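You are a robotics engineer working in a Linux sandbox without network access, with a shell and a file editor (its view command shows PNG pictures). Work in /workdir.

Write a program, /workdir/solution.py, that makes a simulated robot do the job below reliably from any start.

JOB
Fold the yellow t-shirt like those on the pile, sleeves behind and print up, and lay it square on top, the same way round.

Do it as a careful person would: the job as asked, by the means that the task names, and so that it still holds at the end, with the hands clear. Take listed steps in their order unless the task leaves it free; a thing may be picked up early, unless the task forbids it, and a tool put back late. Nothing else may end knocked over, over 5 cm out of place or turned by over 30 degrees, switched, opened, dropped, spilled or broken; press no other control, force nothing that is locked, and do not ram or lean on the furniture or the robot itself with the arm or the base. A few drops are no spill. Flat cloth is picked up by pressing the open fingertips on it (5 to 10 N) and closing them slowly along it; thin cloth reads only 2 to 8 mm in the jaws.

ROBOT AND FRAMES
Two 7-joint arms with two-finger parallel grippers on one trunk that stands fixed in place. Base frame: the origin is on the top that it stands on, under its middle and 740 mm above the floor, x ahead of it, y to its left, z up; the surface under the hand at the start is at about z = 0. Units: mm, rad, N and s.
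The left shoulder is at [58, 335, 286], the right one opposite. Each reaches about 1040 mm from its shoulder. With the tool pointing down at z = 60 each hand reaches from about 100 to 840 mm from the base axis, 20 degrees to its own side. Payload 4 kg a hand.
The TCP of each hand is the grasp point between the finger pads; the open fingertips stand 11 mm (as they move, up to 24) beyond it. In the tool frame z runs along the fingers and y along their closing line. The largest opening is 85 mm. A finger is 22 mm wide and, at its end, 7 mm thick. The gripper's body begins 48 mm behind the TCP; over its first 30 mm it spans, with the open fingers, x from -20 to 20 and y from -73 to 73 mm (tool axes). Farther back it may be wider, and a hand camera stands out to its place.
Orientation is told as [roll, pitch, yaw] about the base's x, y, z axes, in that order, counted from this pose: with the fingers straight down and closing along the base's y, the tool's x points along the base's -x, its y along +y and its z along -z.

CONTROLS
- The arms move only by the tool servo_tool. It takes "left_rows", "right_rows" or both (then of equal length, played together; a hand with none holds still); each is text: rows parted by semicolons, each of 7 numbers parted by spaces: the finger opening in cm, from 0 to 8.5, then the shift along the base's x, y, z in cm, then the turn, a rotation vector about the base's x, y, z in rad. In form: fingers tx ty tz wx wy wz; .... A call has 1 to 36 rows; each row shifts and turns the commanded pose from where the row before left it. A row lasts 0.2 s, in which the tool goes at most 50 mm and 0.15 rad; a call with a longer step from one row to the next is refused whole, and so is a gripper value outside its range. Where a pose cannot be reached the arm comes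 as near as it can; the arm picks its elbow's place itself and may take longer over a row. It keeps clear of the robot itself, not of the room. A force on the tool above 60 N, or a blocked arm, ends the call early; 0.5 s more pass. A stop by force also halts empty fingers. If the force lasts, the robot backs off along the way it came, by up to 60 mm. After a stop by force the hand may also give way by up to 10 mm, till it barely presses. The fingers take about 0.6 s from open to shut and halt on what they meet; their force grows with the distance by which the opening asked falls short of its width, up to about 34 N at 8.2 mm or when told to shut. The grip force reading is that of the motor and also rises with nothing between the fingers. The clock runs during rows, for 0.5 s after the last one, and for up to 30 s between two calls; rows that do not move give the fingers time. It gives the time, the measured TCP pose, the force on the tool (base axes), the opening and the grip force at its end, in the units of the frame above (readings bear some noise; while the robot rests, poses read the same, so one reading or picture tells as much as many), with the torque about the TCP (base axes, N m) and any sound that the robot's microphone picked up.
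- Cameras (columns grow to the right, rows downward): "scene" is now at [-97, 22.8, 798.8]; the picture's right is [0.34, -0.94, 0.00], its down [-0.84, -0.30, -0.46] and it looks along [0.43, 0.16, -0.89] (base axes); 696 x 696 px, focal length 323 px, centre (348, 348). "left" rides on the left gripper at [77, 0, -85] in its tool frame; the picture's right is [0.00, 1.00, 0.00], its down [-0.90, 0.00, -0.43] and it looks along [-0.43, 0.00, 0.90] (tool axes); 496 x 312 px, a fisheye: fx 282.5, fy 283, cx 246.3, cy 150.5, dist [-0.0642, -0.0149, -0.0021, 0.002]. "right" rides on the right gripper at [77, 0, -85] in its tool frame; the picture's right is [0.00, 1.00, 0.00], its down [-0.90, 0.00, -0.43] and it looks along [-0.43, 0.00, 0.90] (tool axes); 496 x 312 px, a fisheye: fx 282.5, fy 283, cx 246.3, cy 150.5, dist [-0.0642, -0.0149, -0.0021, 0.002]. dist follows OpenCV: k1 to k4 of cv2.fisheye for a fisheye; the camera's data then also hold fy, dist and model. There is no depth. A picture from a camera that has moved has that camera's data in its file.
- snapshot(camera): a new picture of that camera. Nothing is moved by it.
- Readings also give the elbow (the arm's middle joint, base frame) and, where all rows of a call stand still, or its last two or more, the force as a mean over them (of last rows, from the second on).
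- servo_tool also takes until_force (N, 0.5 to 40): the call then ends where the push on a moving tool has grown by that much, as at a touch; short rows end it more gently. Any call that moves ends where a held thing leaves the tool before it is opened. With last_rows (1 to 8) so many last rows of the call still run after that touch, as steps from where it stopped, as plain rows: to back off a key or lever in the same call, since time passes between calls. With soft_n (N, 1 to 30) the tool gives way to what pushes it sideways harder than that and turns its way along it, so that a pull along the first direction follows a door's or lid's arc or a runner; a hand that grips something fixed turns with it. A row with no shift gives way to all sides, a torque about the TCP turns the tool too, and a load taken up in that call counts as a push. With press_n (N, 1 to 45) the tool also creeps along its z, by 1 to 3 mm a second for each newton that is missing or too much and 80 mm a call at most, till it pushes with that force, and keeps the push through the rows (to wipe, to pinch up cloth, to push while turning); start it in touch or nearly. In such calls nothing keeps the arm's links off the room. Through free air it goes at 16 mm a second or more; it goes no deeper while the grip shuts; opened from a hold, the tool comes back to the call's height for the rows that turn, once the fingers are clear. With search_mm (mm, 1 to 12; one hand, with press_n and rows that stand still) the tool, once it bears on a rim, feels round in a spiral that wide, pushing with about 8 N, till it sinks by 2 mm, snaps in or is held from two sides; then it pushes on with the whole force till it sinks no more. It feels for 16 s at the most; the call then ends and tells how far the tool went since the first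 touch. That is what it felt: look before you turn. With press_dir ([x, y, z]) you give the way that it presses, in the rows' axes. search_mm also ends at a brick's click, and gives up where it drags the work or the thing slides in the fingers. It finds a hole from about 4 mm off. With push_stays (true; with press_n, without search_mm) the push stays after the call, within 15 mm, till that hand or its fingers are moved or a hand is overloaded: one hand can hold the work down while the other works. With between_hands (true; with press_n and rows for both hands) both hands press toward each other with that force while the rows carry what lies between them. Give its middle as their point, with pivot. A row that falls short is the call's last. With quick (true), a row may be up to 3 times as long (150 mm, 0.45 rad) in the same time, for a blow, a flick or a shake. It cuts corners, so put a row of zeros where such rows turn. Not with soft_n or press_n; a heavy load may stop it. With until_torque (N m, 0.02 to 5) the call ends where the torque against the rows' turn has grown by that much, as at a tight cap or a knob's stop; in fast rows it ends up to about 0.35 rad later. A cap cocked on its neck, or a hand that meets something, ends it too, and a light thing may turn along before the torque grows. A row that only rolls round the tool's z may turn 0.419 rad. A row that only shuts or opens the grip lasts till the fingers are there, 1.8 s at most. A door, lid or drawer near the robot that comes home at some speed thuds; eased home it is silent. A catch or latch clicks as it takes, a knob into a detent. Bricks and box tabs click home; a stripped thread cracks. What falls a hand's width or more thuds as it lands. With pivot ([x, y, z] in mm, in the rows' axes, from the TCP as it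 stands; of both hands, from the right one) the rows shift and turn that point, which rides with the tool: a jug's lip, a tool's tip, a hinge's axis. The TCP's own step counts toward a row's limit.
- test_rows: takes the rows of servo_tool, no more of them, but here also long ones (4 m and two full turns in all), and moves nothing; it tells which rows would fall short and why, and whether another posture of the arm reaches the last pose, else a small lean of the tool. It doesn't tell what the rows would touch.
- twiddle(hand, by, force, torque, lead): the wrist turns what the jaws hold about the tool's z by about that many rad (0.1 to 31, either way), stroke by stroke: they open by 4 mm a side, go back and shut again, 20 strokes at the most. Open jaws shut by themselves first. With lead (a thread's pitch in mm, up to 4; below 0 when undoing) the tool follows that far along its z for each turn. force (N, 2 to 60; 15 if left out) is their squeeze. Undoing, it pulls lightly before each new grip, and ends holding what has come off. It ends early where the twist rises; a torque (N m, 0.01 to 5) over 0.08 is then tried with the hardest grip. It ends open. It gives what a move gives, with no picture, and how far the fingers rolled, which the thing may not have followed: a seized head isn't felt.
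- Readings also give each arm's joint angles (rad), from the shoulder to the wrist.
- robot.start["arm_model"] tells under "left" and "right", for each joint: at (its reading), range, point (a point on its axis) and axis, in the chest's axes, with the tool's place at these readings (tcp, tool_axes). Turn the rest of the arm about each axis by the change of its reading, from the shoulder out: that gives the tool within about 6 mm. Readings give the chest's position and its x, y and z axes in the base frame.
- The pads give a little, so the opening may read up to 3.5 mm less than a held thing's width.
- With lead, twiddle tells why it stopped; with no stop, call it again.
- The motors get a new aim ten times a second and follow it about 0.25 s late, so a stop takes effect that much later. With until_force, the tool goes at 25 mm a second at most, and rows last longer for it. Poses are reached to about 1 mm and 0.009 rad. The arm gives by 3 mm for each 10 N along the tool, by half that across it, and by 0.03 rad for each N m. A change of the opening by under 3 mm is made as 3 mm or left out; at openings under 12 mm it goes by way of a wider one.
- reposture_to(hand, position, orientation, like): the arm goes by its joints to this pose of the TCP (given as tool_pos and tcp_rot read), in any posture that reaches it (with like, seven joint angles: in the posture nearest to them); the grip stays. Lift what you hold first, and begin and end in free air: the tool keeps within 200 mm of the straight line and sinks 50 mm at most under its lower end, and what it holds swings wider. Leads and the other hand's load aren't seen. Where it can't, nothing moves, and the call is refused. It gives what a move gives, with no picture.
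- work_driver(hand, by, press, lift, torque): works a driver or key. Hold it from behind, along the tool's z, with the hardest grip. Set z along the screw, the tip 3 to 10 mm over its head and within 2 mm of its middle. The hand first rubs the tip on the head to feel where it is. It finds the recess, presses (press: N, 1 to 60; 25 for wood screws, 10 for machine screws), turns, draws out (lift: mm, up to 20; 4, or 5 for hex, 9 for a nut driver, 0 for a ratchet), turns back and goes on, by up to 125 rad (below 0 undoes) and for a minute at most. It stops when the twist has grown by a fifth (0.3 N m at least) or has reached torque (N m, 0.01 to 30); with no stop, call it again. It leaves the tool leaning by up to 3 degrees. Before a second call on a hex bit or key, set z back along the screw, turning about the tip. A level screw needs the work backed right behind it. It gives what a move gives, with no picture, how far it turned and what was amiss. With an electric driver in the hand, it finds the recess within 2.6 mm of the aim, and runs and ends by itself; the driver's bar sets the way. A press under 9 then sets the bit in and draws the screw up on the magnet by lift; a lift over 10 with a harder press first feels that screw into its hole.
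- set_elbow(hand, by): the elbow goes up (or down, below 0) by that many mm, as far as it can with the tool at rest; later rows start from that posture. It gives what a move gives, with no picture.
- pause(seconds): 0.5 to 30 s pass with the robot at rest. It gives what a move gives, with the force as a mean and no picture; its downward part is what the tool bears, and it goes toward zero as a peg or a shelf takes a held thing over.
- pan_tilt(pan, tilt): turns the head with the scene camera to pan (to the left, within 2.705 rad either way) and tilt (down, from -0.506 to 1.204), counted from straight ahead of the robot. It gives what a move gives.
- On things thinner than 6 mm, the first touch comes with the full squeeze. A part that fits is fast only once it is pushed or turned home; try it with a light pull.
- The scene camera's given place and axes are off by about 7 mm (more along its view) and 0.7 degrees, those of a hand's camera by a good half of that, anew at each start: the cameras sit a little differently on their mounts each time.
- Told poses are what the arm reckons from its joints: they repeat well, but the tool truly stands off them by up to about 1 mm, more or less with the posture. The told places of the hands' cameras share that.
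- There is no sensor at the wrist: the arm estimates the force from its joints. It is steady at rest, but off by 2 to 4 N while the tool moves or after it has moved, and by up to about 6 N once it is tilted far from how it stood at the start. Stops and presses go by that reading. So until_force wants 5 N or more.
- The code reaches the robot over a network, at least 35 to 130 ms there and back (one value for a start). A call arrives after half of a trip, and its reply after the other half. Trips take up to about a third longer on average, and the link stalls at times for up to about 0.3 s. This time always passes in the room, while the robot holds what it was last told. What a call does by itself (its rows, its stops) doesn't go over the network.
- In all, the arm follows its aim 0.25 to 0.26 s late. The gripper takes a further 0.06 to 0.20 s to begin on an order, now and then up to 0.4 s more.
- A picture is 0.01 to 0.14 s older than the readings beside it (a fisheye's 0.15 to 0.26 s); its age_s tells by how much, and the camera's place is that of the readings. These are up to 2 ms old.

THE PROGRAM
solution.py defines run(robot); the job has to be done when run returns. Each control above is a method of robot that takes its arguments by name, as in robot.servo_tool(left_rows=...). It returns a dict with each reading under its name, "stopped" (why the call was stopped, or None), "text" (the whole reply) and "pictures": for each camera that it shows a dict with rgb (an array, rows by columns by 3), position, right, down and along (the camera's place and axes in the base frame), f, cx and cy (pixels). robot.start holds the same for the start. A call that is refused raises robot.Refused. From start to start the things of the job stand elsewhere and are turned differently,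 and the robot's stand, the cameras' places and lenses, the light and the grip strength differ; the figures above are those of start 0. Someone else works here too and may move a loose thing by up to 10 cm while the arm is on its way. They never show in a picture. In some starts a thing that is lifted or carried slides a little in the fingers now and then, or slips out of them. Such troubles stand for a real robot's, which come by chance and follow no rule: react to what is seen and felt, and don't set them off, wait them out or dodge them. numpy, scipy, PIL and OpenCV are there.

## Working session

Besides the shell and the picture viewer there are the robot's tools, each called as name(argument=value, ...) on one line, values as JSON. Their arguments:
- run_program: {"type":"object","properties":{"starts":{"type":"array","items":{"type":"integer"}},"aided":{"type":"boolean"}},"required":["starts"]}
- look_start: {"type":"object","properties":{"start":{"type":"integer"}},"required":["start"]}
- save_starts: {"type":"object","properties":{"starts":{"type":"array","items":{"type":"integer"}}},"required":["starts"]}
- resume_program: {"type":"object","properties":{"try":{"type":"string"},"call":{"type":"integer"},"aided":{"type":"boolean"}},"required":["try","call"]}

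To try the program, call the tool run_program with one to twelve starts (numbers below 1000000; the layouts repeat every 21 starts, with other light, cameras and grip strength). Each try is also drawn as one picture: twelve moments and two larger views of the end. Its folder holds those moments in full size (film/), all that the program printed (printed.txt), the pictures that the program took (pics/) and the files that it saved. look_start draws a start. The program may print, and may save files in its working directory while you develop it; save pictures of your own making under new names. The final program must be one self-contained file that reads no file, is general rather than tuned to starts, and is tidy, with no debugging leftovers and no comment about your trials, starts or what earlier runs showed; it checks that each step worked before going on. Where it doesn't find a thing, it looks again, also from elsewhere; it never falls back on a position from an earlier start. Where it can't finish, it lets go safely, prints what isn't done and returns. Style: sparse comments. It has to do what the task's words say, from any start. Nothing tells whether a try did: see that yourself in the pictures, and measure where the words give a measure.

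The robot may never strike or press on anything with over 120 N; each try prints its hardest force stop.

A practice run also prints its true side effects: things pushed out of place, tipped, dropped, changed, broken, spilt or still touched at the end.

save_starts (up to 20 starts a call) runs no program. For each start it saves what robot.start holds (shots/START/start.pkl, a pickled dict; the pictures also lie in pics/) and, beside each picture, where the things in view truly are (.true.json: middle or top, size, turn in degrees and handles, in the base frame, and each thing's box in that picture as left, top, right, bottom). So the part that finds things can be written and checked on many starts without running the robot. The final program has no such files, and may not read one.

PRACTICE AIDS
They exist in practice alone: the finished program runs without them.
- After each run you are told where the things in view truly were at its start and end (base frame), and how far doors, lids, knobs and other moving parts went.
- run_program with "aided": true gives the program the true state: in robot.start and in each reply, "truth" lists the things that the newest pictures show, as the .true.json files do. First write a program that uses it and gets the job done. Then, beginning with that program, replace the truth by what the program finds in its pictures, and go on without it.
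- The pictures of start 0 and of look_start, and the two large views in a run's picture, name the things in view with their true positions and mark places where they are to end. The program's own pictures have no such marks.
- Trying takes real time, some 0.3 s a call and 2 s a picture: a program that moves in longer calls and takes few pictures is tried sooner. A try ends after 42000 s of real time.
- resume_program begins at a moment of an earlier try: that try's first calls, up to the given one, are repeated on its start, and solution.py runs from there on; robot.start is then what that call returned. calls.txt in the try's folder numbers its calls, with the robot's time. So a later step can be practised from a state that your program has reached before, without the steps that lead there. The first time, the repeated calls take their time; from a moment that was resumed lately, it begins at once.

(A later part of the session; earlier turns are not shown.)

```bash
cd /workdir && sed -n 300,520p src/c_arms.py; cat src/d_cloth.py
```

```text
        p, joints = self.pose(hand), self.joints(hand)
        balls = arm_balls(hand, p)
        if abs(joints[2]) < 0.3 or self.room.intrusion(balls) > 0:
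            return
        out = azimuth(hand, balls[WRIST])
        tilt = np.arcsin(dot(balls[ELBOW, :2] - SHOULDER[hand][:2], way(out)) / UPPER_ARM)
        like = [SENSE[hand] * out, tilt, 0, joints[3], 0, joints[5], SENSE[hand] * (p[3] - out)]
        with contextlib.suppress(self.robot.Refused):
            self.reading = self.robot.reposture_to(hand=hand, position=list(self.reading[hand + "_tool_pos"]),
                                                   orientation=list(self.reading[hand + "_tcp_rot"]),
                                                   like=[float(angle) for angle in like])

    def settle_in(self, room):
        """Chooses for each hand a place to wait, as far out to its own side as the room allows."""
        self.room, self.home = room, {}
        for hand in HANDS:
            angles = np.arange(-1.4, 1.45, 0.1)
            poses = np.array([pose(SHOULDER[hand][:2] + 390 * way(a), 200, a, 85) for a in angles])
            balls = arm_balls(hand, poses)
            cost = room.pose_cost(hand, poses, balls) + over(room.intrusion(balls) + 40, 15)
            self.home[hand] = poses[np.argmin(cost + np.abs(angles + 0.7 * SENSE[hand]))]

    def go_home(self):
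        low = {hand: self.pose(hand)[None] + np.eye(7)[2] * 90 for hand in HANDS if self.pose(hand)[2] < 80}
        if low:
            self.follow(low)
        for hands in (HANDS, HANDS[:1], HANDS[1:], HANDS[:1]):
            away = {hand: self.home[hand] for hand in hands if norm(self.pose(hand)[:4] - self.home[hand][:4]) > 12}
            if away:
                self.move(away)
            for hand in hands:
                self.straighten(hand)

    def open_up(self):
        shut = [hand for hand in HANDS if self.opening[hand] < 20]
        if shut:
            self.play({hand: [[4, 0, 0, 0, 0, 0, 0]] * 4 for hand in shut})

    def let_go(self):
        """Sets down what the hands hold, well within the table, and takes them clear."""
        holding = [hand for hand in HANDS if self.holds(hand)]
        if holding:
            middle, xy = np.mean([self.pose(hand)[:2] for hand in holding], 0), self.room.map.xy
            place = xy.reshape(-1, 2)[np.argmin(self.room.heap_cost + (norm(xy - middle) / 200) ** 2)]
            if len(holding) == 1:
                self.move({OTHER[holding[0]]: self.home[OTHER[holding[0]]]})
            held = {hand: self.pose(hand) for hand in holding}
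            for share, z in ((0.2, 420), (1, 420), (1, 90)):
                self.move({hand: pose(p[:2] + share * (place - middle), z, p[3], 0, p[4:6]) for hand, p in held.items()})
        self.open_up()
        self.go_home()


class Grip:
    """A pinch across the cloth's edge: one finger on the cloth, the other outside it and lower by the tilt.

    Strictness is the cost of a skew, and bulk what the jaws should read at least.
    """

    def __init__(self, edge, out, depth=28.0, z=0.0, strictness=2.0, tilt=0.0, bulk=1.85):
        self.out, self.z, self.strictness, self.tilt, self.bulk = unit(out), z, strictness, tilt, bulk
        self.at, self.opening = edge - self.out * depth, depth + 11


def errand_tracks(arms, errand):
    """For each hand of {hand: (grip, route)} the best ways to turn its jaws; a route's yaws count from the pinch."""
    paths = {}
    for hand, (grip, route) in errand.items():
        over_it = pose(grip.at + grip.out * grip.opening / 2, grip.z + 90, 0, grip.opening)
        on_it = pose(over_it, grip.z + 7, 0, grip.opening)
        paths[hand] = np.array([node(arms.pose(hand), APPROACH), node(over_it, APPROACH, 5), node(on_it, DOWN, grip.strictness),
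                                node(pose(grip.at, grip.z + 4, 0, 0), PINCH, grip.strictness), *route,
                                node(arms.home[hand], RETURN)])
    paths, tracks = refined(paths), {}
    for hand, path in paths.items():
        grip, stage = errand[hand][0], path[:, STAGE]
        reached, leaving = np.argmax(stage == DOWN) - 1, np.argmax(stage == RETURN) - 1
        tracks[hand] = []
        for skew, half_turns in itertools.product((0, -0.35, 0.35, -0.75, 0.75, -1.15, 1.15, -1.57, 1.57), range(-2, 3)):
            extra = grip.strictness * (abs(skew) + skew ** 2)
            if len(tracks[hand]) == 4 and extra > tracks[hand][2].bound:
                break
            turned = path.copy()
            turned[reached:leaving + 1, 3] += heading(perp(grip.out)) + half_turns * np.pi + skew
            turned[:reached + 1, 3] = np.linspace(path[0, 3], turned[reached, 3], reached + 1)
            turned[leaving:, 3] = np.linspace(turned[leaving, 3], path[-1, 3], len(path) - leaving)
            wound = np.abs(turned[:, 3] - azimuth(hand, turned)).max()
            if wound < 3.0:
                out = way(heading(grip.out) + skew)
                turned[reached:reached + 2, :2] = grip.at + out * grip.opening / 2
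                turned[reached:reached + 3, 4:6] = -out * grip.tilt
                tracks[hand].append(Track(arms.room, hand, turned, extra + 0.05 * wound))
                tracks[hand] = sorted(tracks[hand], key=lambda track: track.bound)[:4]
    return tracks


Plan = collections.namedtuple("Plan", "cost paths errand")


def choose_plan(arms, errands, good=12.0, bearable=150.0):
    """The plan for the best of (cost, errand) that the robot says it can follow, or None."""
    plans = []
    for extra, errand in errands:
        tracks, best = errand_tracks(arms, errand), bearable
        for picked in sorted(itertools.product(*tracks.values()), key=lambda p: sum(t.bound for t in p))[:8]:
            if sum(track.bound for track in picked) < best:
                plan = Plan(*arms.joined(dict(zip(tracks, picked)), best), errand)
                if plan.cost < good:
                    if arms.in_reach(plan.paths):
                        return plan
                elif plan.cost < bearable:
                    plans.append((extra + plan.cost, plan))
                    best = min(best, plan.cost + 5)
    return next((plan for _, plan in sorted(plans, key=lambda pair: pair[0])[:14] if arms.in_reach(plan.paths)), None)


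def pinch(arms, grips, open_at, shut_at):
    """Presses the open fingers down and shuts them, the inner one staying in place.

    A hand that gets too little tries again, wider and deeper in the cloth; returns each hand's shift.
    """
    inward = {hand: unit(shut_at[hand][:2] - open_at[hand][:2]) for hand in grips}
    hands, shifts = list(grips), {}
    for wider in (0, 12, 24):
        again, rows = {}, {}
        for hand in hands:
            opening, shifts[hand] = grips[hand].opening + wider, inward[hand] * 0.65 * wider
            deeper = open_at[hand][:7] + np.r_[inward[hand] * 0.15 * wider, np.zeros(5)]
            again[hand] = np.array([arms.pose(hand) + np.eye(7)[2] * 8, deeper + np.eye(7)[2] * 25, deeper])
            again[hand][:, 6] = 25, opening, opening
            rows[hand] = [[opening / 10, 0, 0, 0, 0, 0, 0]] * 4
            rows[hand] += [[opening / 60 * left, *inward[hand] * opening / 120, 0, 0, 0, 0] for left in range(5, -1, -1)]
        if wider:
            arms.follow(again, slack=14)
        trouble = arms.play(rows, press_n=10, press_dir=[0, 0, -1])
        hands = [hand for hand in hands if not arms.holds(hand, grips[hand].bulk)]
        if trouble or not hands:
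            break
    if trouble or not all(arms.holds(hand, 0.7 * grip.bulk) for hand, grip in grips.items()):
        arms.open_up()
        raise Miss(trouble or "the pinch came up empty")
    return shifts


def carry_out(arms, plan, pace):
    """Pinches the cloth, takes it along the plan's paths and lets go of it."""
    def part(stage):
        return {hand: path[1:][path[1:, STAGE] == stage] for hand, path in plan.paths.items()}

    trouble = arms.follow(part(APPROACH), quick=True) or arms.touching() or arms.follow(part(DOWN), slack=14)
    if trouble:
        raise Miss(trouble)
    shifts = pinch(arms, {hand: grip for hand, (grip, _) in plan.errand.items()},
                   *({hand: path[-1] for hand, path in part(stage).items()} for stage in (DOWN, PINCH)))
    carry, leave = part(CARRY), part(RELEASE)
    for hand, shift in shifts.items():
        back = unit(carry[hand][-1, :2] - leave[hand][-1, :2]) * norm(shift)
        carry[hand][:, :2] += np.linspace(shift, back, len(carry[hand]))
        leave[hand][:, :2] += back
    # Cloth that comes to hang is let settle, and checked, before it is carried off and before it is laid.
    heights = next(iter(carry.values()))[:, 2]
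    hanging = np.flatnonzero(heights > max(heights.max() - 16, 220)) + 1
    for leg in np.split(np.arange(len(heights)), sorted({*hanging[:1], *hanging[-1:]})):
        trouble = arms.follow({hand: path[leg] for hand, path in carry.items()}, pace=pace)
        if trouble or not all(arms.holds(hand) for hand in carry):
            raise Setback(trouble or "the cloth slipped out")
    trouble = arms.follow(leave, slack=25)
    if trouble:
        arms.open_up()
    else:
        arms.follow(part(RETURN), quick=True)
    arms.go_home()


# ---------------------------------------------------------------- routes

def release(xy, z, turn, out, lean=(0.0, 0.0), stroke=36.0, firm=3.0):
    """Opens the jaws and strokes the pinched edge down flat on the way out."""
    return [node(pose(xy + out * 6, z + 2, turn, 24, lean), RELEASE, firm),
            node(pose(xy + out * 12, z + 3, turn, 24, lean), RELEASE, firm),
            node(pose(xy + out * stroke, z + 10, turn, 24, lean), RELEASE, firm / 3),
            node(pose(xy + out * stroke, z + 90, turn, 24), RELEASE)]


def fold_route(grip, end, z):
    """Takes a pinched edge over in an arc."""
    middle, half = (grip.at + end) / 2, (grip.at - end) / 2
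    route = [node(pose(middle + half * np.cos(a), 4 + 0.8 * norm(half) * np.sin(a) + (z - 4) * a / np.pi, 0,
                       0, unit(half) * 0.25 * a / np.pi), CARRY, grip.strictness / 2)
             for a in np.linspace(0, np.pi, 7)[1:]]
    return route + release(end, z, 0, -unit(half), unit(half) * 0.25)


def haul_errand(grips, sides, lift_over, target, length, floor=0.0, drag=45.0, stroke=36.0, firm=0.0, turn=0.0):
    """Lifts the cloth till it hangs, and draws it out so that it trails from the target along its v."""
    start = np.mean([grip.at for grip in grips.values()], 0)
    if len(grips) == 2:
        bar = grips["left"].at - grips["right"].at
        turn = wrap(heading(target.u * sides["left"]) - np.pi / 2) - wrap(heading(bar) - np.pi / 2)
    base = max(grip.z for grip in grips.values())
    top, touch = length + max(floor + 35, base + 20, 45), target(0, length + drag)
    steps = [(start + (lift_over - start) * 0.2, base + 0.3 * length, 0), (lift_over, top, 0)]
    count = 1 + int(abs(turn) / 0.45)
    steps += [(lift_over + (touch - lift_over) * k / count, top, turn * k / count) for k in range(1, count + 1)]
    steps += [(touch - target.v * 12, floor + length - 12, turn), (target(0, 40), floor + 32, turn),
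              (target.origin, floor + 10, turn)]
    errand = {}
    for hand, grip in grips.items():
        arm = grip.at - start
        route = [node(pose(centre + norm(arm) * way(heading(arm) + angle), z, angle), CARRY, firm)
                 for centre, z, angle in steps]
        route[-1][FIRM] += 3
        errand[hand] = grip, route + release(route[-1][:2], floor + 8, turn, -target.v, stroke=stroke, firm=firm + 3)
    return errand


# ---------------------------------------------------------------- the shirt

class Cloth:
    """The loose shirt as seen from above."""

    def __init__(self, view, mask):
        self.view, self.mask = view, mask
        self.gap = view.distance(mask)
        self.points = view.xy[mask][::5].astype(float)
        self.centre = self.points.mean(0)
        self.face_up = (view.blue() & mask).sum() * view.step ** 2 > 400
        contour = max(cv2.findContours(mask.astype(np.uint8), cv2.RETR_EXTERNAL, cv2.CHAIN_APPROX_NONE)[0], key=len)
        contour = contour[::1 if cv2.contourArea(contour, True) > 0 else -1, 0] * view.step + view.low
        contour = ndimage.gaussian_filter1d(contour, 2, axis=0, mode="wrap")
        self.rim = along_line(np.vstack([contour, contour[:1]]), 3)
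        ahead, behind = np.roll(self.rim, -9, 0) - self.rim, self.rim - np.roll(self.rim, 9, 0)
        self.bend = wrap(heading(ahead) - heading(behind))
        self.out = -perp(unit(unit(ahead) + unit(behind)))
        peaks = self.bend == ndimage.maximum_filter1d(self.bend, 17, mode="wrap")
        self.corners = np.flatnonzero(peaks & (self.bend > 0.5))

    def stretch(self, first, last):
        """The outline from one index to another, anticlockwise."""
        return self.rim[(first + np.arange((last - first) % len(self.rim) + 1)) % len(self.rim)]

    def slimness(self, corner, radius):
        """Near 1 for a narrow tip that sticks out, near 0 on a straight edge."""
        inside = (norm(self.points - self.rim[corner]) < radius).sum() * 5 * self.view.step ** 2
        return 1 - 2 * inside / (np.pi * radius ** 2)

    def reach(self, frame, u=None, v=None, side=1, width=8.0):
        """How far the cloth goes to one side along the line with this u, or with this v."""
        uv = frame.local(self.points)
        across, along = (uv[:, 0] - u, uv[:, 1]) if v is None else (uv[:, 1] - v, uv[:, 0])
        along = side * along[np.abs(across) < width]
        if len(along) < 10:
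            raise Setback("the shirt is not where it should be")
        return side * np.partition(along, -3)[-3]

    def fit(self, frame, marks):
        """The frame moved so that these (u, v) lie on the outline, and how far off each of them is."""
        middle = marks.mean(0)

        def moved(x):
            turned = Frame((0, 0), frame.angle + x[2] / 200)
            return Frame(frame(*middle) + x[:2] - turned(*middle), turned.angle)

        def misses(x):
            return self.view.read(self.gap, moved(x).world(marks)).astype(float)

        x = optimize.least_squares(misses, np.zeros(3), lambda at: optimize.approx_fprime(at, misses, 0.7),
                                   loss="soft_l1", f_scale=5).x
        return moved(x), misses(x)

    def hem(self):
        """The frame at the middle of the hem and the hem's width, if both its corners show."""
        found = []
        for first, last in itertools.permutations(self.corners, 2):
            a, b = self.rim[first], self.rim[last]
            width, inward = norm(b - a), perp(unit(b - a))
            if not 265 < width < 342 or np.abs(dot(self.stretch(first, last) - a, inward)).max() > 23:
                continue
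            sides = [self.rim[(corner + step * 35) % len(self.rim)] - self.rim[corner]
                     for corner, step in ((first, -1), (last, 1))]
            squares = dot(np.array(sides), inward) / 105
            if squares.min() > 0.66 and squares.mean() > 0.81:
                found.append((squares.min() - abs(width - 305) / 200, Frame((a + b) / 2, heading(inward)), width))
        return max(found, key=lambda hem: hem[0])[1:] if found else None

    def flat_frame(self, hem, width, leeway):
        """The shirt's frame if it lies spread out, else None; with a leeway of 1 it has to lie well."""
        frame, misses = self.fit(hem, outline_marks(HALF_WIDTH, HALF_WIDTH))
        u, v = frame.local(self.points).T
        if np.abs(misses + 2).max() > 9 * leeway or np.abs(u[v < 200]).max(initial=0) > HALF_WIDTH + 20:
            return None
        sleeve = min(self.reach(frame, v=300, side=side, width=35) * side for side in (-1, 1))
        lengths = self.lower_edge(frame, (-120, 0, 120))
        return frame if max((218 - sleeve) / 30, (330 - width) / 36, np.abs(lengths + 4).max() / 11) < leeway else None

    def strip_frame(self, frame):
        """The frame moved onto the middle line between the long creases, and turned part way to the collar."""
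        heights = np.arange(170, 390, 30)
        for _ in range(2):
            slope, offset = np.polyfit(heights, self.sides(frame, heights).mean(0), 1)
            frame = Frame(frame(offset, 0), frame.angle + np.arctan(slope))
        shifts = grid(np.arange(-30, 31, 2), np.arange(-40, 41, 2))
        misses = self.view.read(self.gap, frame.world(outline_marks(86, 86) + shifts[:, None]))
        aside, ahead = shifts[np.minimum(np.abs(misses), 8).sum(1).argmin()]
        turned = Frame(frame(0, HALF_FOLD + ahead), frame.angle + 0.4 * aside / (LENGTH - HALF_FOLD))
        return Frame(turned(0, -HALF_FOLD), turned.angle)

    def sides(self, frame, heights):
        """The u of the outline at these v, for the lower side and for the upper one."""
        return np.array([[self.reach(frame, v=v, side=side) for v in heights] for side in (-1, 1)])

    def lower_edge(self, frame, across):
        return np.array([self.reach(frame, u=u, side=-1) for u in across])


def outline_marks(minus, plus):
    """Points of the sides, shoulders and collar that show while the shirt spans u from -minus to plus."""
    top = along_line(HALF_OUTLINE[5:], 10)
    marks = []
    for side, span in ((-1, minus), (1, plus)):
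        half = [(u, v) for u, v in top if u < span - 18]
        if span == HALF_WIDTH:
            half += [(HALF_WIDTH + v / 52, v) for v in np.arange(45, 230, 15)]
        marks.append(np.array(half) * (side, 1))
    return np.vstack(marks)


# ---------------------------------------------------------------- choosing where to lay the shirt

HEM_LINE, SLEEVE_LINE, HALF_FOLD, HEM_GOAL, CORNER_U = 75.0, 90.0, 216.0, 388.0, 60.0
HEM_HOLD, HEM_HANG, PACK_HOLD = 16.0, 412.0, -50.0


class Layout:
    """Quick estimates of how well the hands can work at places, for many places at once."""

    def __init__(self, room):
        self.room = room
        cells = room.map.xy[1::3, 1::3]
        near = room.beyond_edge(cells).max(-1) < 180
        leans = LEANS[(np.round(LEANS / 0.125) % 2 == 0).all(1)]
        self.tables, tops = {}, cv2.dilate(room.height, disc(3))
        for hand, z in itertools.product(HANDS, (10, 440)):
            poses = np.zeros((near.sum(), len(leans), 7), np.float32)
            poses[..., :2], poses[..., 4:6] = cells[near][:, None], leans
            poses[..., 2] = np.maximum(z, room.lookup(tops, cells[near]) + 10)[:, None]
            poses[..., 3] = azimuth(hand, poses)
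            balls = arm_balls(hand, poses).astype(np.float32)
            balls[..., CAMERA, :] = balls[..., PALM, None, :]
            table = np.full(near.shape, 60.0)
            cost = room.pose_cost(hand, poses, balls) + (4 if z < 100 else 1) * norm(leans) ** 2
            table[near] = np.minimum(cost.min(1), 60)
            table = cv2.GaussianBlur(cv2.resize(table, room.map.quality.shape[::-1]), (0, 0), 1.3)
            self.tables[hand, z < 100] = table + 0.3 * ((norm(room.map.xy - SHOULDER[hand][:2]) - 450) / 150) ** 2
        places = grid(*(np.arange(low, high, 20) for low, high in zip(room.low, room.high)))
        places = places[room.lookup(np.minimum(self.tables["left", True], self.tables["right", True]), places) < 8]
        places = places[room.beyond_edge(places).max(-1) < 0]
        angles = heading(room.normals[0]) + np.arange(24) * np.pi / 12
        self.spots = Frame(np.repeat(places, len(angles), 0), np.tile(angles, len(places)))

    def hand_cost(self, hand, xy, low=True):
        return self.room.lookup(self.tables[hand, low], xy)

    def pinch_cost(self, *places):
        return sum(self.room.lookup(self.room.pinch_cost, xy) for xy in places)

    def fall_cost(self, *places):
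        return sum(self.room.lookup(self.room.fall_cost, xy) for xy in places)

    def cloth_cost(self, frames, outline):
        outline = np.asarray(outline, float)
        rim = along_line(np.vstack([outline, outline[:1]]), 45)
        inner = (rim[::3] + outline.mean(0)) / 2
        return sum(self.room.lookup(self.room.cloth_cost, frames(u, v)) for u, v in np.vstack([rim, inner]))

    def pair_cost(self, left, right, low=True):
        a, b = SHOULDER["left"][:2], SHOULDER["right"][:2]
        gap = np.minimum(gap_to_segment(left, b, right), gap_to_segment(right, a, left))
        crossed = ((dot(perp(left - a), b - a) * dot(perp(left - a), right - a) < 0)
                   & (dot(perp(right - b), a - b) * dot(perp(right - b), left - b) < 0))
        # Hands that are close together have to turn their cameras away from each other.
        wound = sum(np.minimum(over(np.abs(wrap(heading(own - other) - azimuth(hand, own))) - 2.3, 0.25), 5)
                    for hand, own, other in (("left", left, right), ("right", right, left)))
        return (self.hand_cost("left", left, low) + self.hand_cost("right", right, low)
                + over(135 - np.where(crossed, -30, gap), 28) + wound * (norm(left - right) < 170))

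    def either_way(self, first, second):
        """Costs of two runs of places with the left hand on the first, and with it on the second."""
        return np.array([sum(map(self.pair_cost, a, b)) for a, b in ((first, second), (second, first))])

    def pile_cost(self):
        """Of laying the packet on the pile with both hands, for either way of them."""
        return self.either_way(*[[self.room.pile(s * CORNER_U, v) for v in (PACK_HOLD, 140)] for s in (1, -1)])

    def place_cost(self, f):
        """Of a shirt lying in this frame, to be pinched there and turned to the pile's direction."""
        return (self.cloth_cost(f, OUTLINE) + 1.5 * wrap(f.angle - self.room.pile.angle - np.pi) ** 2
                + sum(self.pinch_cost(f(s * 145, 25), f(s * 195, 295), f(s * CORNER_U, -10)) for s in (-1, 1)))

    def folding_cost(self, f, two_handed):
        """Of the hands' work on a shirt that lies face down in this frame."""
        cost = self.either_way(*[[f(s * CORNER_U, 20), f(s * CORNER_U, HEM_GOAL)] for s in (-1, 1)]).min(0)
        for s in (-1, 1):
            cost = cost + self.either_way([f(s * 135, 25), f(s * 40, 25)], [f(s * 190, 295), f(-s * 10, 295)]).min(0)
        if two_handed:
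            here, there = self.either_way(*[[f(s * CORNER_U, HALF_FOLD + 20)] for s in (-1, 1)]), self.pile_cost()
            return cost + np.minimum(*(2 * a + b for a, b in zip(here, there - there.min())))
        places = f(0, HALF_FOLD + 20), self.room.pile(0, PACK_HOLD), self.room.pile(0, PACK_TOP)
        return cost + np.minimum(*(sum(self.hand_cost(hand, xy) for xy in places) for hand in HANDS))

    def lay_cost(self, sides, half, length):
        """Of drawing the cloth out at each spot, with the hands on these sides of it."""
        f = self.spots
        cost = self.fall_cost(f(0, length + 45)) * (1.0 if len(sides) == 1 else 0.15)
        hanging = f(-half - 30, length + 45), f(half + 30, length + 45)
        cost = cost + sum(over(90 - gap_to_segment(post, *hanging), 14) for post in POSTS)
        for v, low in ((-20, True), (length + 45, False)):
            places = {hand: f(side * half, v) for hand, side in sides.items()}
            cost = cost + (self.pair_cost(places["left"], places["right"], low) if len(sides) == 2
                           else sum(self.hand_cost(hand, xy, low) for hand, xy in places.items()))
        return cost

    def hem_lay_cost(self):
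        return np.minimum(*(self.lay_cost(dict(zip(HANDS, signs)), HALF_WIDTH - HEM_HOLD, HEM_HANG)
                            for signs in ((1, -1), (-1, 1))))

    def near(self, spot, distance):
        return (norm(self.spots.origin - spot.origin) < distance) & (np.abs(wrap(self.spots.angle - spot.angle)) < 0.3)

    def best_spots(self, cost, count, apart=50):
        """Indices of the cheapest spots that are unlike each other."""
        for _ in range(count):
            best = cost.argmin()
            yield best
            cost = np.where(self.near(self.spots[best], apart), np.inf, cost)
```

```bash
cd /workdir && sed -n 1,270p src/e_job.py
```

```text
# ---------------------------------------------------------------- the job

ROUNDS, LAST_START, TIME_ALLOWED = 110, 3000.0, 4000.0
TROUBLES = Setback, ValueError, IndexError, cv2.error


class Job:
    def __init__(self, robot):
        self.arms = Arms(robot)
        self.scenes = [self.arms.picture("scene", robot.start)]
        self.scene_shift = np.zeros(3)
        self.room = Room(self.scenes)
        self.arms.settle_in(self.room)
        self.layout = self.spot_cost = self.planned_for = self.laid_at = None
        self.random = np.random.default_rng(0)
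        self.hem_tries = self.rumpled_lays = self.toss_tries = self.take_off_tries = self.stack_tries = 0
        self.fair_cost, self.two_handed = np.inf, True
        self.last_held = []

    # ------------------------------------------------------------ looking

    def scene(self):
        picture = self.arms.picture("scene")
        return dict(picture, position=picture["position"] + self.scene_shift)

    def viewpoints(self, points, lacking, need, height, taken):
        """Hand poses that show the most of these points, best first."""
        options = []
        aim = points.mean(0)
        for hand in HANDS:
            x, y, turn, lean = grid(np.arange(-280, 281, 70), np.arange(-280, 281, 70),
                                    np.arange(-1.2, 1.3, 0.6), np.arange(-0.25, 1, 0.25)).T
            tips = aim + np.c_[x, y]
            out = azimuth(hand, tips)
            poses = np.c_[lifted(tips, height - 115), out + turn, way(out) * lean[:, None], np.full(len(x), 85)]
            balls = arm_balls(hand, poses)
            waiting = arm_balls(OTHER[hand], self.arms.home[OTHER[hand]])
            cost = self.room.pose_cost(hand, poses, balls) + clash_cost(balls, waiting, BALL_RADII + 25)
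            poses, cost = poses[cost < 3], cost[cost < 3]
            axes, mount = np.stack(tool_axes(poses), 1)[:, None], self.arms.mount[hand]
            camera = dict(mount, **{name: mount[name] @ axes for name in ("right", "down", "along")},
                          position=poses[:, None, :3] + mount["position"] @ axes)
            spots = lifted(points, 10)
            shown = sharpness(camera, spots) * in_sight(camera, *project(camera, spots))
            gain = ((shown > need * 1.1) + 0.4 * np.minimum(shown / need, 1.6)) @ lacking / lacking.sum()
            score = gain - 0.04 * cost - 0.05 * np.abs(poses[:, 3] - azimuth(hand, poses))
            for earlier_hand, earlier in taken:
                score -= 0.25 / len(taken) * (np.minimum(np.abs(poses[:, 3] - earlier[3]), 1)
                                              if earlier_hand == hand else 1.2)
                score -= (earlier_hand == hand) * (norm(poses[:, :2] - earlier[:2]) < 50)
            options += [(score[i], hand, poses[i]) for i in np.argsort(-score)[:3]]
        return [option[1:] for option in sorted(options, key=lambda option: -option[0])]

    def survey(self, wanted, z, height, most=5):
        """A top view in which the hands' cameras show the places that wanted(view) asks for."""
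        view = TopView(self.room.low, self.room.high, z, 1.25)
        view.on_felt = self.room.beyond_edge(view.xy).max(-1) < -4

        def add(camera, weight):
            fresh = view.add(camera, weight)
            if self.room.pile is not None:
                foot, eye = self.room.pile_outline(9), camera["position"]
                top = eye[:2] + (foot - eye[:2]) * (eye[2] - z) / (eye[2] - self.room.pile_top)
                view.behind_pile[fresh] = view.hull([*foot, *top])[fresh]

        self.arms.go_home()
        add(self.scene(), 0.2)
        need, taken = 170 / height, []
        while len(taken) < most:
            points = wanted(view)
            points = points[::1 + len(points) // 320]
            quality = view.read(view.quality, points)
            lacking = (quality < need * 0.9) + 3 * (quality < 0.01)
            if lacking.mean() < 0.03:
                break
            for hand, goal in self.viewpoints(points[lacking > 0], lacking[lacking > 0], need, height, taken):
                if taken and taken[-1][0] != hand:
                    self.arms.go_home()
                if not self.arms.move({hand: goal}, 20):
                    break
            else:
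                break
            taken.append((hand, goal))
            add(self.arms.picture(hand), 1)
        self.arms.go_home()
        return view

    def table_points(self, view):
        points = view.xy[::32, ::32].reshape(-1, 2)
        return points[self.room.beyond_edge(points).max(-1) < 0]

    def shirt_mask(self, view):
        cloth = opened(view.garments() & ~view.behind_pile, 4 / view.step)
        parts = pieces(cloth & (self.room.beyond_edge(view.xy).max(-1) < 60), 5000 / view.step ** 2)
        return ndimage.binary_fill_holes(parts[0]) if parts else None

    def see_shirt(self, height, z=4.0):
        def wanted(view):
            mask = self.shirt_mask(view)
            if mask is None:
                return self.table_points(view)
            gap = np.where(view.behind_pile, np.inf, view.distance(mask))
            points = np.vstack([view.xy[::14, ::14][np.abs(gap[::14, ::14]) < 20], view.xy[::50, ::50][gap[::50, ::50] < 0]])
            return points[norm(points[:, None] - POSTS).min(1) > 72]

        view = self.survey(wanted, z, height, 4)
        mask = self.shirt_mask(view)
        if mask is None:
            raise Setback("the shirt is not in sight")
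        return Cloth(view, mask)

    def see_pile(self):
        """Finds the pile, or finds it anew in case it was moved."""
        known = self.room.pile

        def packs(view):
            return [pack for pack in find_packs(view) if pack[0] > 0.3
                    and (known is None or norm(pack[1].origin - known.origin) < 160)]

        def wanted(view):
            frame = next((pack[1] for pack in packs(view)), known)
            if frame is None:
                yellow = view.grown(view.yellow(), 40)[::16, ::16]
                return np.vstack([view.xy[::16, ::16][yellow], self.table_points(view)[::3]])
            return frame.world(grid(np.arange(-105, 106, 30), np.arange(-90, 161, 25)))

        view = self.survey(wanted, 2 * PACK_HEIGHT, 370, 3 if known else 6)
        found = packs(view)
        if found:
            self.room.note_pile(found[0][1], 2 * PACK_HEIGHT)
        return view if found else None

    def watch_pile(self):
        """Looks closely at the pile unless the scene camera shows it where it was."""
        place = self.room.pile.origin
        view = TopView(place - 260, place + 260, self.room.pile_top, 2)
        view.add(self.scene())
        if not any(norm(frame.origin - place) < 14 for _, frame, _ in find_packs(view)):
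            self.see_pile()

    def take_bearings(self):
        """Finds the pile, and charts the room again with the scene camera set right by the hands' cameras."""
        close = self.see_pile() or self.see_pile()
        if close is None:
            raise Stuck("no pile of folded shirts is in sight")
        self.scenes.append(self.scene())
        far = TopView(self.room.low, self.room.high, close.z, close.step)
        for picture in self.scenes:
            far.add(picture)
        weight = ((close.quality > 0.2) & (far.quality > 0))[::2, ::2].astype(np.float32)
        near_yellow, far_yellow = (view.yellow()[::2, ::2].astype(np.float32) * 2 - 1 for view in (close, far))
        fits = cv2.matchTemplate(far_yellow * (far.quality > 0)[::2, ::2], (near_yellow * weight)[16:-16, 16:-16], cv2.TM_CCORR)
        self.scene_shift[:2] = (16 - np.array(cv2.minMaxLoc(fits)[3])) * 2 * close.step
        room = Room([dict(picture, position=picture["position"] + self.scene_shift) for picture in self.scenes])
        room.note_pile(self.room.pile, self.room.pile_top)
        self.room = room
        self.arms.settle_in(room)

    # ------------------------------------------------------------ spreading

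    def times_held(self, place):
        """How many times running the cloth at this place has been taken up with two hands."""
        return max((times for where, times in self.last_held if norm(place - where) < 70), default=0)

    def act(self, groups, good=12.0, pace=1.0):
        """Carries out the best errand of the first group that has one within reach."""
        self.arms.go_home()
        for errands in groups:
            plan = choose_plan(self.arms, errands, good)
            if plan:
                self.last_held = [(route[-5][:2], self.times_held(grip.at) + 1 if len(plan.errand) == 2 else 0.1)
                                  for grip, route in plan.errand.values()]
                return carry_out(self.arms, plan, pace)
        raise Setback("the hands cannot get at the shirt")

    def lay_options(self, grips, length, future, sides=None):
        """Ways to lift the cloth by these grips and draw it out, as (cost, grips by hand, sides, spot)."""
        options = []
        half = norm(grips[0].at - grips[-1].at) / 2
        for hands in itertools.permutations(HANDS, len(grips)):
            held = dict(zip(hands, grips))
            pick = (self.layout.pair_cost(held["left"].at, held["right"].at) if len(grips) == 2
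                    else self.layout.hand_cost(hands[0], grips[0].at))
            for signs in [sides] if sides else [(1, -1), (-1, 1)][:len(grips)]:
                placed = dict(zip(hands, signs))
                cost = pick + future + self.layout.lay_cost(placed, half, length)
                options += [(cost[i], held, placed, self.layout.spots[i]) for i in self.layout.best_spots(cost, 3)]
        return sorted(options, key=lambda option: option[0])[:6]

    @staticmethod
    def hauls(centre, options, length):
        for cost, held, sides, spot in options:
            if cost < 150:
                bar = np.mean([grip.at for grip in held.values()], 0)
                yield cost, haul_errand(held, sides, (bar + centre) / 2, spot, length)

    def both_ways(self, a, b):
        """Cost for places that are to be pinched next, with either hand at either of them."""
        ways = self.layout.either_way([a], [b])
        return self.layout.pinch_cost(a, b) + ways.min(0) + 0.6 * np.minimum(ways.max(0), 15)

    def tosses(self, cloth):
        """Groups of errands that open the shirt up by two of its corners, or else by one; fresh corners come first."""
        layout, f, rim = self.layout, self.layout.spots, cloth.rim
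        self.toss_tries += 1
        grips = {i: Grip(rim[i], cloth.out[i], 26) for i in cloth.corners}
        merit = {i: cloth.slimness(i, 120) - 0.002 * layout.pinch_cost(grip.at)
                 + self.random.normal() * 0.04 * np.clip(self.toss_tries - 3, 0, 6) for i, grip in grips.items()}
        held = {i: self.times_held(rim[i]) for i in grips}
        tip = {i: merit[i] + cloth.slimness(i, 60) for i in grips if held[i] < 2}
        pairs = [(norm(rim[a] - rim[b]) / 125 + tip[a] + tip[b], a, b) for a, b in itertools.combinations(tip, 2)
                 if norm(rim[a] - rim[b]) > 300 and not (held[a] and held[b]) and self.toss_tries % 6]
        for _, a, b in sorted(pairs, reverse=True)[:3]:
            half = norm(rim[a] - rim[b]) / 2
            future = (layout.cloth_cost(f, [(half, -25), (165, 320), (-165, 320), (-half, -25)])
                      + self.both_ways(f(-140, 285), f(140, 285)) + layout.fall_cost(f(0, 150)))
            yield self.hauls(cloth.centre, self.lay_options([grips[a], grips[b]], 340, future), 340)
        ranked = sorted(grips, key=lambda i: 0.5 * (held[i] > 0) - merit[i] - norm(rim[i] - cloth.centre) / 600)
        roomiest = cloth.points[np.argmin(layout.pinch_cost(cloth.points) + cloth.view.read(cloth.gap, cloth.points) / 9)]
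        for grip in [grips[i] for i in ranked[:5]] + [Grip(roomiest + (14, 0), (1, 0), strictness=0.3)]:
            yield self.draw_outs(cloth.centre, grip)

    def draw_outs(self, centre, grip):
        """Errands that lift the shirt by one hand and lay it out long."""
        layout, f = self.layout, self.layout.spots
        future = (layout.cloth_cost(f, [(35, -30), (115, 260), (70, 450), (-70, 450), (-115, 260), (-35, -30)])
                  + layout.pinch_cost(f(0, -10), f(0, 430)) + layout.fall_cost(f(0, 0), f(60, 250), f(-60, 250))
                  + sum(layout.either_way([f(0, 0)], [f(u, 410)]).min(0) for u in (-50, 50)))
        return self.hauls(centre, self.lay_options([grip], 450, future), 450)

    def hem_lays(self, cloth, hem, width):
        """Groups of errands that lay the shirt flat and face down for folding, or else let the hands change sides."""
        layout, f = self.layout, self.layout.spots
        grips = [Grip(hem(u, cloth.reach(hem, u=u, side=-1)), -hem.v, 26, strictness=4)
                 for u in np.array([1, -1]) * (width / 2 - HEM_HOLD)]
        half = norm(grips[0].at - grips[1].at) / 2
        again = self.both_ways(f(-half, 0), f(half, 0))
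        future = self.spot_cost - self.spot_cost.min() + 0.3 * again
        options = self.lay_options(grips, HEM_HANG, future, (-1, 1) if cloth.face_up else (1, -1))
        self.hem_tries += 1
        if options[0][0] < 1.3 * (future + layout.hem_lay_cost()).min() + 12 * self.hem_tries:
            yield self.hauls(cloth.centre, options, HEM_HANG)
        future = layout.cloth_cost(f, OUTLINE - (0, 20)) + 2 * again
        yield self.hauls(cloth.centre, self.lay_options(grips, HEM_HANG, future), HEM_HANG)

    def shun(self, frame, cost):
        self.spot_cost = self.spot_cost + cost * self.layout.near(Frame(frame(0, 20), frame.angle), 50)

    def spread(self, cloth):
        """The shirt's frame if it is ready for folding; else takes a step toward that."""
        hem = cloth.hem()
        frame = hem and cloth.flat_frame(*hem, 1.7)
        if frame and not cloth.face_up and cloth.flat_frame(*hem, max(1, 0.6 + 0.2 * self.hem_tries)):
            if self.rehearse(cloth, frame, self.fair_cost) < self.fair_cost:
                self.hem_tries = self.rumpled_lays = self.toss_tries = 0
                return frame
            self.shun(frame, 12)
            self.fair_cost += 8
        if frame:
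            self.rumpled_lays = 0
        elif hem and self.hem_tries:
            self.shun(hem[0], 4)
            self.rumpled_lays += 0.5 if cloth.flat_frame(*hem, 3) else 1
        if hem and self.rumpled_lays < 2:
            return self.act(itertools.chain(self.hem_lays(cloth, *hem), self.tosses(cloth)))
        self.hem_tries = self.rumpled_lays = 0
        return self.act(self.tosses(cloth))
```

```bash
cd /workdir && sed -n 270,520p src/e_job.py
```

```text
    # ------------------------------------------------------------ folding

    def folds(self, moves, z):
        """Errands that take each (grip, end) over with one hand."""
        errands = []
        for hands in itertools.permutations(HANDS):
            errand = {hand: (grip, fold_route(grip, end, z)) for hand, (grip, end) in zip(hands, moves)}
            errands.append((self.layout.pair_cost(errand["left"][0].at, errand["right"][0].at), errand))
        return sorted(errands, key=lambda errand: errand[0])

    def side_folds(self, cloth, frame, side, further=0.0):
        low = cloth.reach(frame, u=side * 135, side=-1) + 20 + further
        hem, sleeve = (side * cloth.reach(frame, v=v, side=side) for v in (low, 305))
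        # A tucked sleeve pays out on the way, and drawing it a little toward the hem brings the shoulder in.
        sleeve_line = SLEEVE_LINE + 3 + 2 * side + np.clip(0.2 * (sleeve - 205), -5, 4)
        moves, depth = [], 28 + further
        for u, v, line, down in ((hem, low, HEM_LINE, 0), (sleeve, 305, sleeve_line, 9)):
            grip = Grip(frame(side * u, v), frame.u * side, depth, strictness=4)
            moves.append((grip, frame(side * (2 * line - u + depth), v - down)))
        return self.folds(moves, 10)

    def half_folds(self, cloth, frame, further=0.0):
        across = cloth.sides(frame, [45])[:, 0] + np.array([1, -1]) * (14 + further)
        hem = cloth.lower_edge(frame, across + (8, -8))
        return self.folds([(Grip(frame(u, v), -frame.v, 33, strictness=8, tilt=0.06),
                            frame(u - across.mean(), HEM_GOAL + hem.mean() - v)) for u, v in zip(across, hem)], 16)

    def stackings(self, packet, frame, further=0.0):
        """Errands that take the packet by its fold, turn it over and draw it onto the pile."""
        layout, pile, top = self.layout, self.room.pile, self.room.pile_top
        fold = packet.lower_edge(frame, (-50, 0, 50)).mean()
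        target = Frame(pile(0, PACK_HOLD + further + (fold - HALF_FOLD) / 2), pile.angle)

        def grip(u):
            edge = np.clip(packet.reach(frame, u=u, side=-1), fold - 10, fold + 10)
            return Grip(frame(u, edge - 3), -frame.v, fold + further + 35 - edge, strictness=10, tilt=0.12, bulk=4.4)

        def haul(grips, sides, **options):
            return haul_errand(grips, sides, frame(0, 390), target, LENGTH - 6 - fold - further, top, 5, 26, **options)

        errands = []
        if self.two_handed:
            for hands, half in itertools.product(itertools.permutations(HANDS), CORNER_U + np.array([0, 8, -7])):
                grips, sides = dict(zip(hands, (grip(-half), grip(half)))), dict(zip(hands, (1, -1)))
                cost = (layout.pair_cost(*(frame(-sides[hand] * CORNER_U, fold + 28) for hand in HANDS))
                        + layout.pair_cost(*(target(sides[hand] * CORNER_U, 0) for hand in HANDS)))
                errands.append((cost + abs(half - CORNER_U) / 3, haul(grips, sides, firm=5)))
        else:
            turn = wrap(pile.angle - frame.angle - np.pi)
            for hand, angle in itertools.product(HANDS, (turn, turn - np.sign(turn) * 2 * np.pi)):
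                cost = layout.hand_cost(hand, frame(0, fold)) + layout.hand_cost(hand, target.origin) + angle ** 2
                errands.append((cost, haul({hand: grip(0)}, {}, firm=8, turn=angle)))
        errands.sort(key=lambda errand: errand[0])
        return [errand for errand in errands if errand[0] < errands[0][0] + 15]

    def rehearse(self, cloth, frame, limit):
        """The cost of all that is to follow with the shirt lying here; endless if it is over the limit."""
        def strip(low):
            corners = [(-HEM_LINE - 3, low), (HEM_LINE + 3, low), (SLEEVE_LINE + 3, 420), (-SLEEVE_LINE - 3, 420)]
            return Cloth(cloth.view, cloth.view.polygon(frame.world(corners)))

        cost = self.layout.place_cost(frame)
        for errands in (self.half_folds(strip(0), frame), self.stackings(strip(HALF_FOLD), frame),
                        self.side_folds(cloth, frame, -1), self.side_folds(cloth, frame, 1)):
            plan = choose_plan(self.arms, errands, 7, min(limit - cost, 150))
            if plan is None:
                return np.inf
            cost += plan.cost
        return cost

    def choose_spots(self):
        """Rehearses the folding at the likeliest spots, and notes what it costs at each."""
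        self.arms.go_home()
        self.planned_for, self.layout = self.room.pile, Layout(self.room)
        layout, view = self.layout, TopView(self.room.low, self.room.high, 0, 1.25)
        frames, laying = Frame(layout.spots(0, -20), layout.spots.angle), layout.hem_lay_cost()
        for self.two_handed in (True, False)[int(layout.pile_cost().min() > 60):]:
            rough = laying + layout.place_cost(frames) + layout.folding_cost(frames, self.two_handed)
            self.spot_cost = np.full(len(rough), np.inf)
            for i in layout.best_spots(rough, 14, 90):
                shirt = Cloth(view, view.polygon(frames[i].world(OUTLINE)))
                self.spot_cost[i] = self.rehearse(shirt, frames[i], self.spot_cost.min() + 15)
            self.fair_cost = 1.2 * self.spot_cost.min() + 18
            if self.fair_cost < np.inf:
                return
        raise Stuck("there is no room to fold it within reach of the pile")

    @staticmethod
    def check_crease(cloth, frame, side):
        heights = np.arange(40, 390, 40)
        misses = side * cloth.sides(frame, heights)[int(side > 0)] - np.interp(heights, (20, 305), (HEM_LINE, SLEEVE_LINE))
        if np.sort(np.abs(misses))[-2] > 17:
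            raise Setback("a side did not fold straight")

    @staticmethod
    def check_strip(cloth, frame):
        heights = np.arange(40, 390, 40)
        low, high = cloth.sides(frame, heights)
        misses = high - low - 2 * np.interp(heights, (20, 305), (HEM_LINE, SLEEVE_LINE))
        if np.sort(np.abs(misses))[-2] > 34 or not 161 < np.median((high - low)[heights > HALF_FOLD]) < 204:
            raise Setback("the sides did not fold to the pile's width")

    def insist(self, errands, cloth, *args, pace=1.0):
        """Carries out a step of the folding; after a miss it looks again and reaches further into the cloth."""
        for further in (0, 5, 10):
            try:
                return self.act([errands(cloth, *args, further)], 5, pace)
            except Miss:
                cloth = self.see_shirt(450)
        raise Setback("the fingers get no hold of the shirt")

    def fold(self, cloth, frame):
        """Folds the sides and then the lower half onto the back; returns the packet and its frame."""
        self.insist(self.side_folds, cloth, frame, -1)
        cloth = self.see_shirt(450)
        frame, _ = cloth.fit(frame, outline_marks(SLEEVE_LINE, HALF_WIDTH))
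        self.check_crease(cloth, frame, -1)
        self.insist(self.side_folds, cloth, frame, 1)
        cloth = self.see_shirt(450)
        frame = cloth.strip_frame(frame)
        self.check_strip(cloth, frame)
        self.insist(self.half_folds, cloth, frame)
        packet = self.see_shirt(400, 10)
        if np.abs(packet.lower_edge(frame, (-50, 0, 50)) - HALF_FOLD).max() > 24:
            raise Setback("the lower half did not fold straight")
        return packet, frame

    # ------------------------------------------------------------ stacking

    def fault(self, before):
        """By what share of the allowance the shirt on the pile misses being neat; notes where it lies."""
        pile = self.room.pile
        around = pile.world(grid(np.arange(-120, 121, 30), np.arange(-100, 171, 30)))
        view = self.survey(lambda _: around, self.room.pile_top + 20, 380, 3)
        packs = [pack for pack in find_packs(view) if norm(pack[1].origin - pile.origin) < 120]
        if not packs:
            return np.inf
        _, rough, print_width = packs[0]
        neck = find_neck(view, Frame(rough.origin, pile.angle))
        own = self.laid_at = Frame(rough.origin, heading(neck - rough.origin))
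        rim = Cloth(view, view.footprint(own.origin)).rim
        beyond_pile = own.local(rim[before.read(before.distance(before.footprint(pile.origin)), rim) > 6])
        return max((np.abs(beyond_pile - (0, 22)) - (88, 118)).max(initial=0) / 16,
                   self.room.pile_gap(rim).max() / 22,
                   (np.abs(pile.local(own.origin) - (0, 6)) / (16, 25)).max(),
                   (np.abs(pile.local(neck) - PACK_OUTLINE[-1]) / 22).max(),
                   abs(wrap(own.angle - pile.angle)) / 0.17,
                   (2 * PRINT_RADIUS - print_width) / 13)

    def pat(self):
        """Presses the shirt on the pile smooth with open fingertips."""
        arms, pile = self.arms, self.room.pile
        spots = pile.world([(-42, -30), (42, -30), (42, 30), (-42, 30), (-42, 90), (42, 90)])
        hand = min(HANDS, key=lambda hand: self.layout.hand_cost(hand, spots).sum())
        turns, leans = np.meshgrid(np.arange(-1.6, 1.7, 0.4), np.flatnonzero(norm(LEANS) < 0.45))
        for xy in spots:
            poses = np.array([pose(xy, self.room.pile_top + 20, azimuth(hand, xy) + turn, 45, lean)
                              for turn, lean in zip(turns.flat, LEANS[leans.flat])])
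            balls = arm_balls(hand, poses)
            cost = self.room.pose_cost(hand, poses, balls) + clash_cost(balls, arms.balls(OTHER[hand]))
            cost += 3 * norm(poses[:, 4:6]) + 0.3 * np.abs(turns.flat)
            low = poses[cost.argmin()]
            high = low + np.eye(7)[2] * 55
            if cost.min() < 8 and not arms.move({hand: high}, 20):
                if not arms.follow({hand: low[None]}, slack=20):
                    arms.play({hand: [[4.5, 0, 0, 0, 0, 0, 0]] * 5}, press_n=12, press_dir=[0, 0, -1])
                arms.follow({hand: high[None]})

    def stack(self, packet, frame):
        """Lays the packet on the pile; returns how far it is from neat."""
        before = self.see_pile() or self.see_pile()
        if before is None:
            raise Setback("the pile is not in sight")
        self.laid_at, self.take_off_tries = self.room.pile, 0
        self.insist(self.stackings, packet, frame, pace=0.55)
        fault = self.fault(before)
        if fault > 1.35:
            return fault
        self.pat()
        return self.fault(before)

    def take_off(self):
        """Takes the shirt from the pile back to the table."""
        place, self.laid_at = self.laid_at, None
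        spots = np.roll([(55, 80), (-55, 80), (0, 40), (55, -20), (-55, -20)], -self.take_off_tries, 0)
        grips = [Grip(place(u, v + 26), place.v, 26, self.room.pile_top, 0.3, bulk=1.2) for u, v in spots]
        self.take_off_tries += 1
        try:
            self.act(self.draw_outs(self.room.pile(0, 36), grip) for grip in grips)
        except Setback:
            self.laid_at = place if self.take_off_tries < 4 else None
            raise

    def step(self):
        """Looks at the shirt and takes the job on from how it lies; returns whether it is done."""
        self.watch_pile()
        if self.laid_at is None and (self.planned_for is None or norm(self.planned_for.origin - self.room.pile.origin) > 35):
            self.choose_spots()
        try:
            cloth = self.see_shirt(420)
        except Setback:
            if self.laid_at is not None:
                return self.take_off()
            try:
                cloth = self.see_shirt(520)
            except Setback as lost:
                raise Stuck(str(lost)) from None
        self.laid_at = None
        frame = self.spread(cloth)
        if frame is None:
            return False
        if self.stack(*self.fold(cloth, frame)) < 1 + 0.05 * min(self.stack_tries, 4):
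            return True
        self.stack_tries += 1
        if self.arms.reading["time"] > LAST_START:
            raise Stuck("it lies there, but not square")
        print("The shirt does not lie square on the pile; folding it anew.")
        return self.take_off()

    def do(self):
        self.take_bearings()
        trouble = "it would not lie flat"
        for _ in range(ROUNDS):
            try:
                if self.step():
                    return
            except (*TROUBLES, self.arms.robot.Refused) as setback:
                trouble = str(setback)
                print(f"Trying again: {trouble}")
                self.arms.let_go()
            if self.arms.reading["time"] > TIME_ALLOWED:
                break
        raise Stuck(trouble)


def run(robot):
    job = None
    try:
        job = Job(robot)
        job.do()
    except (Stuck, *TROUBLES, robot.Refused) as reason:
        if job is not None:
            with contextlib.suppress(robot.Refused):
                job.arms.let_go()
        print(f"The shirt is not neatly folded on the pile: {reason}")
```

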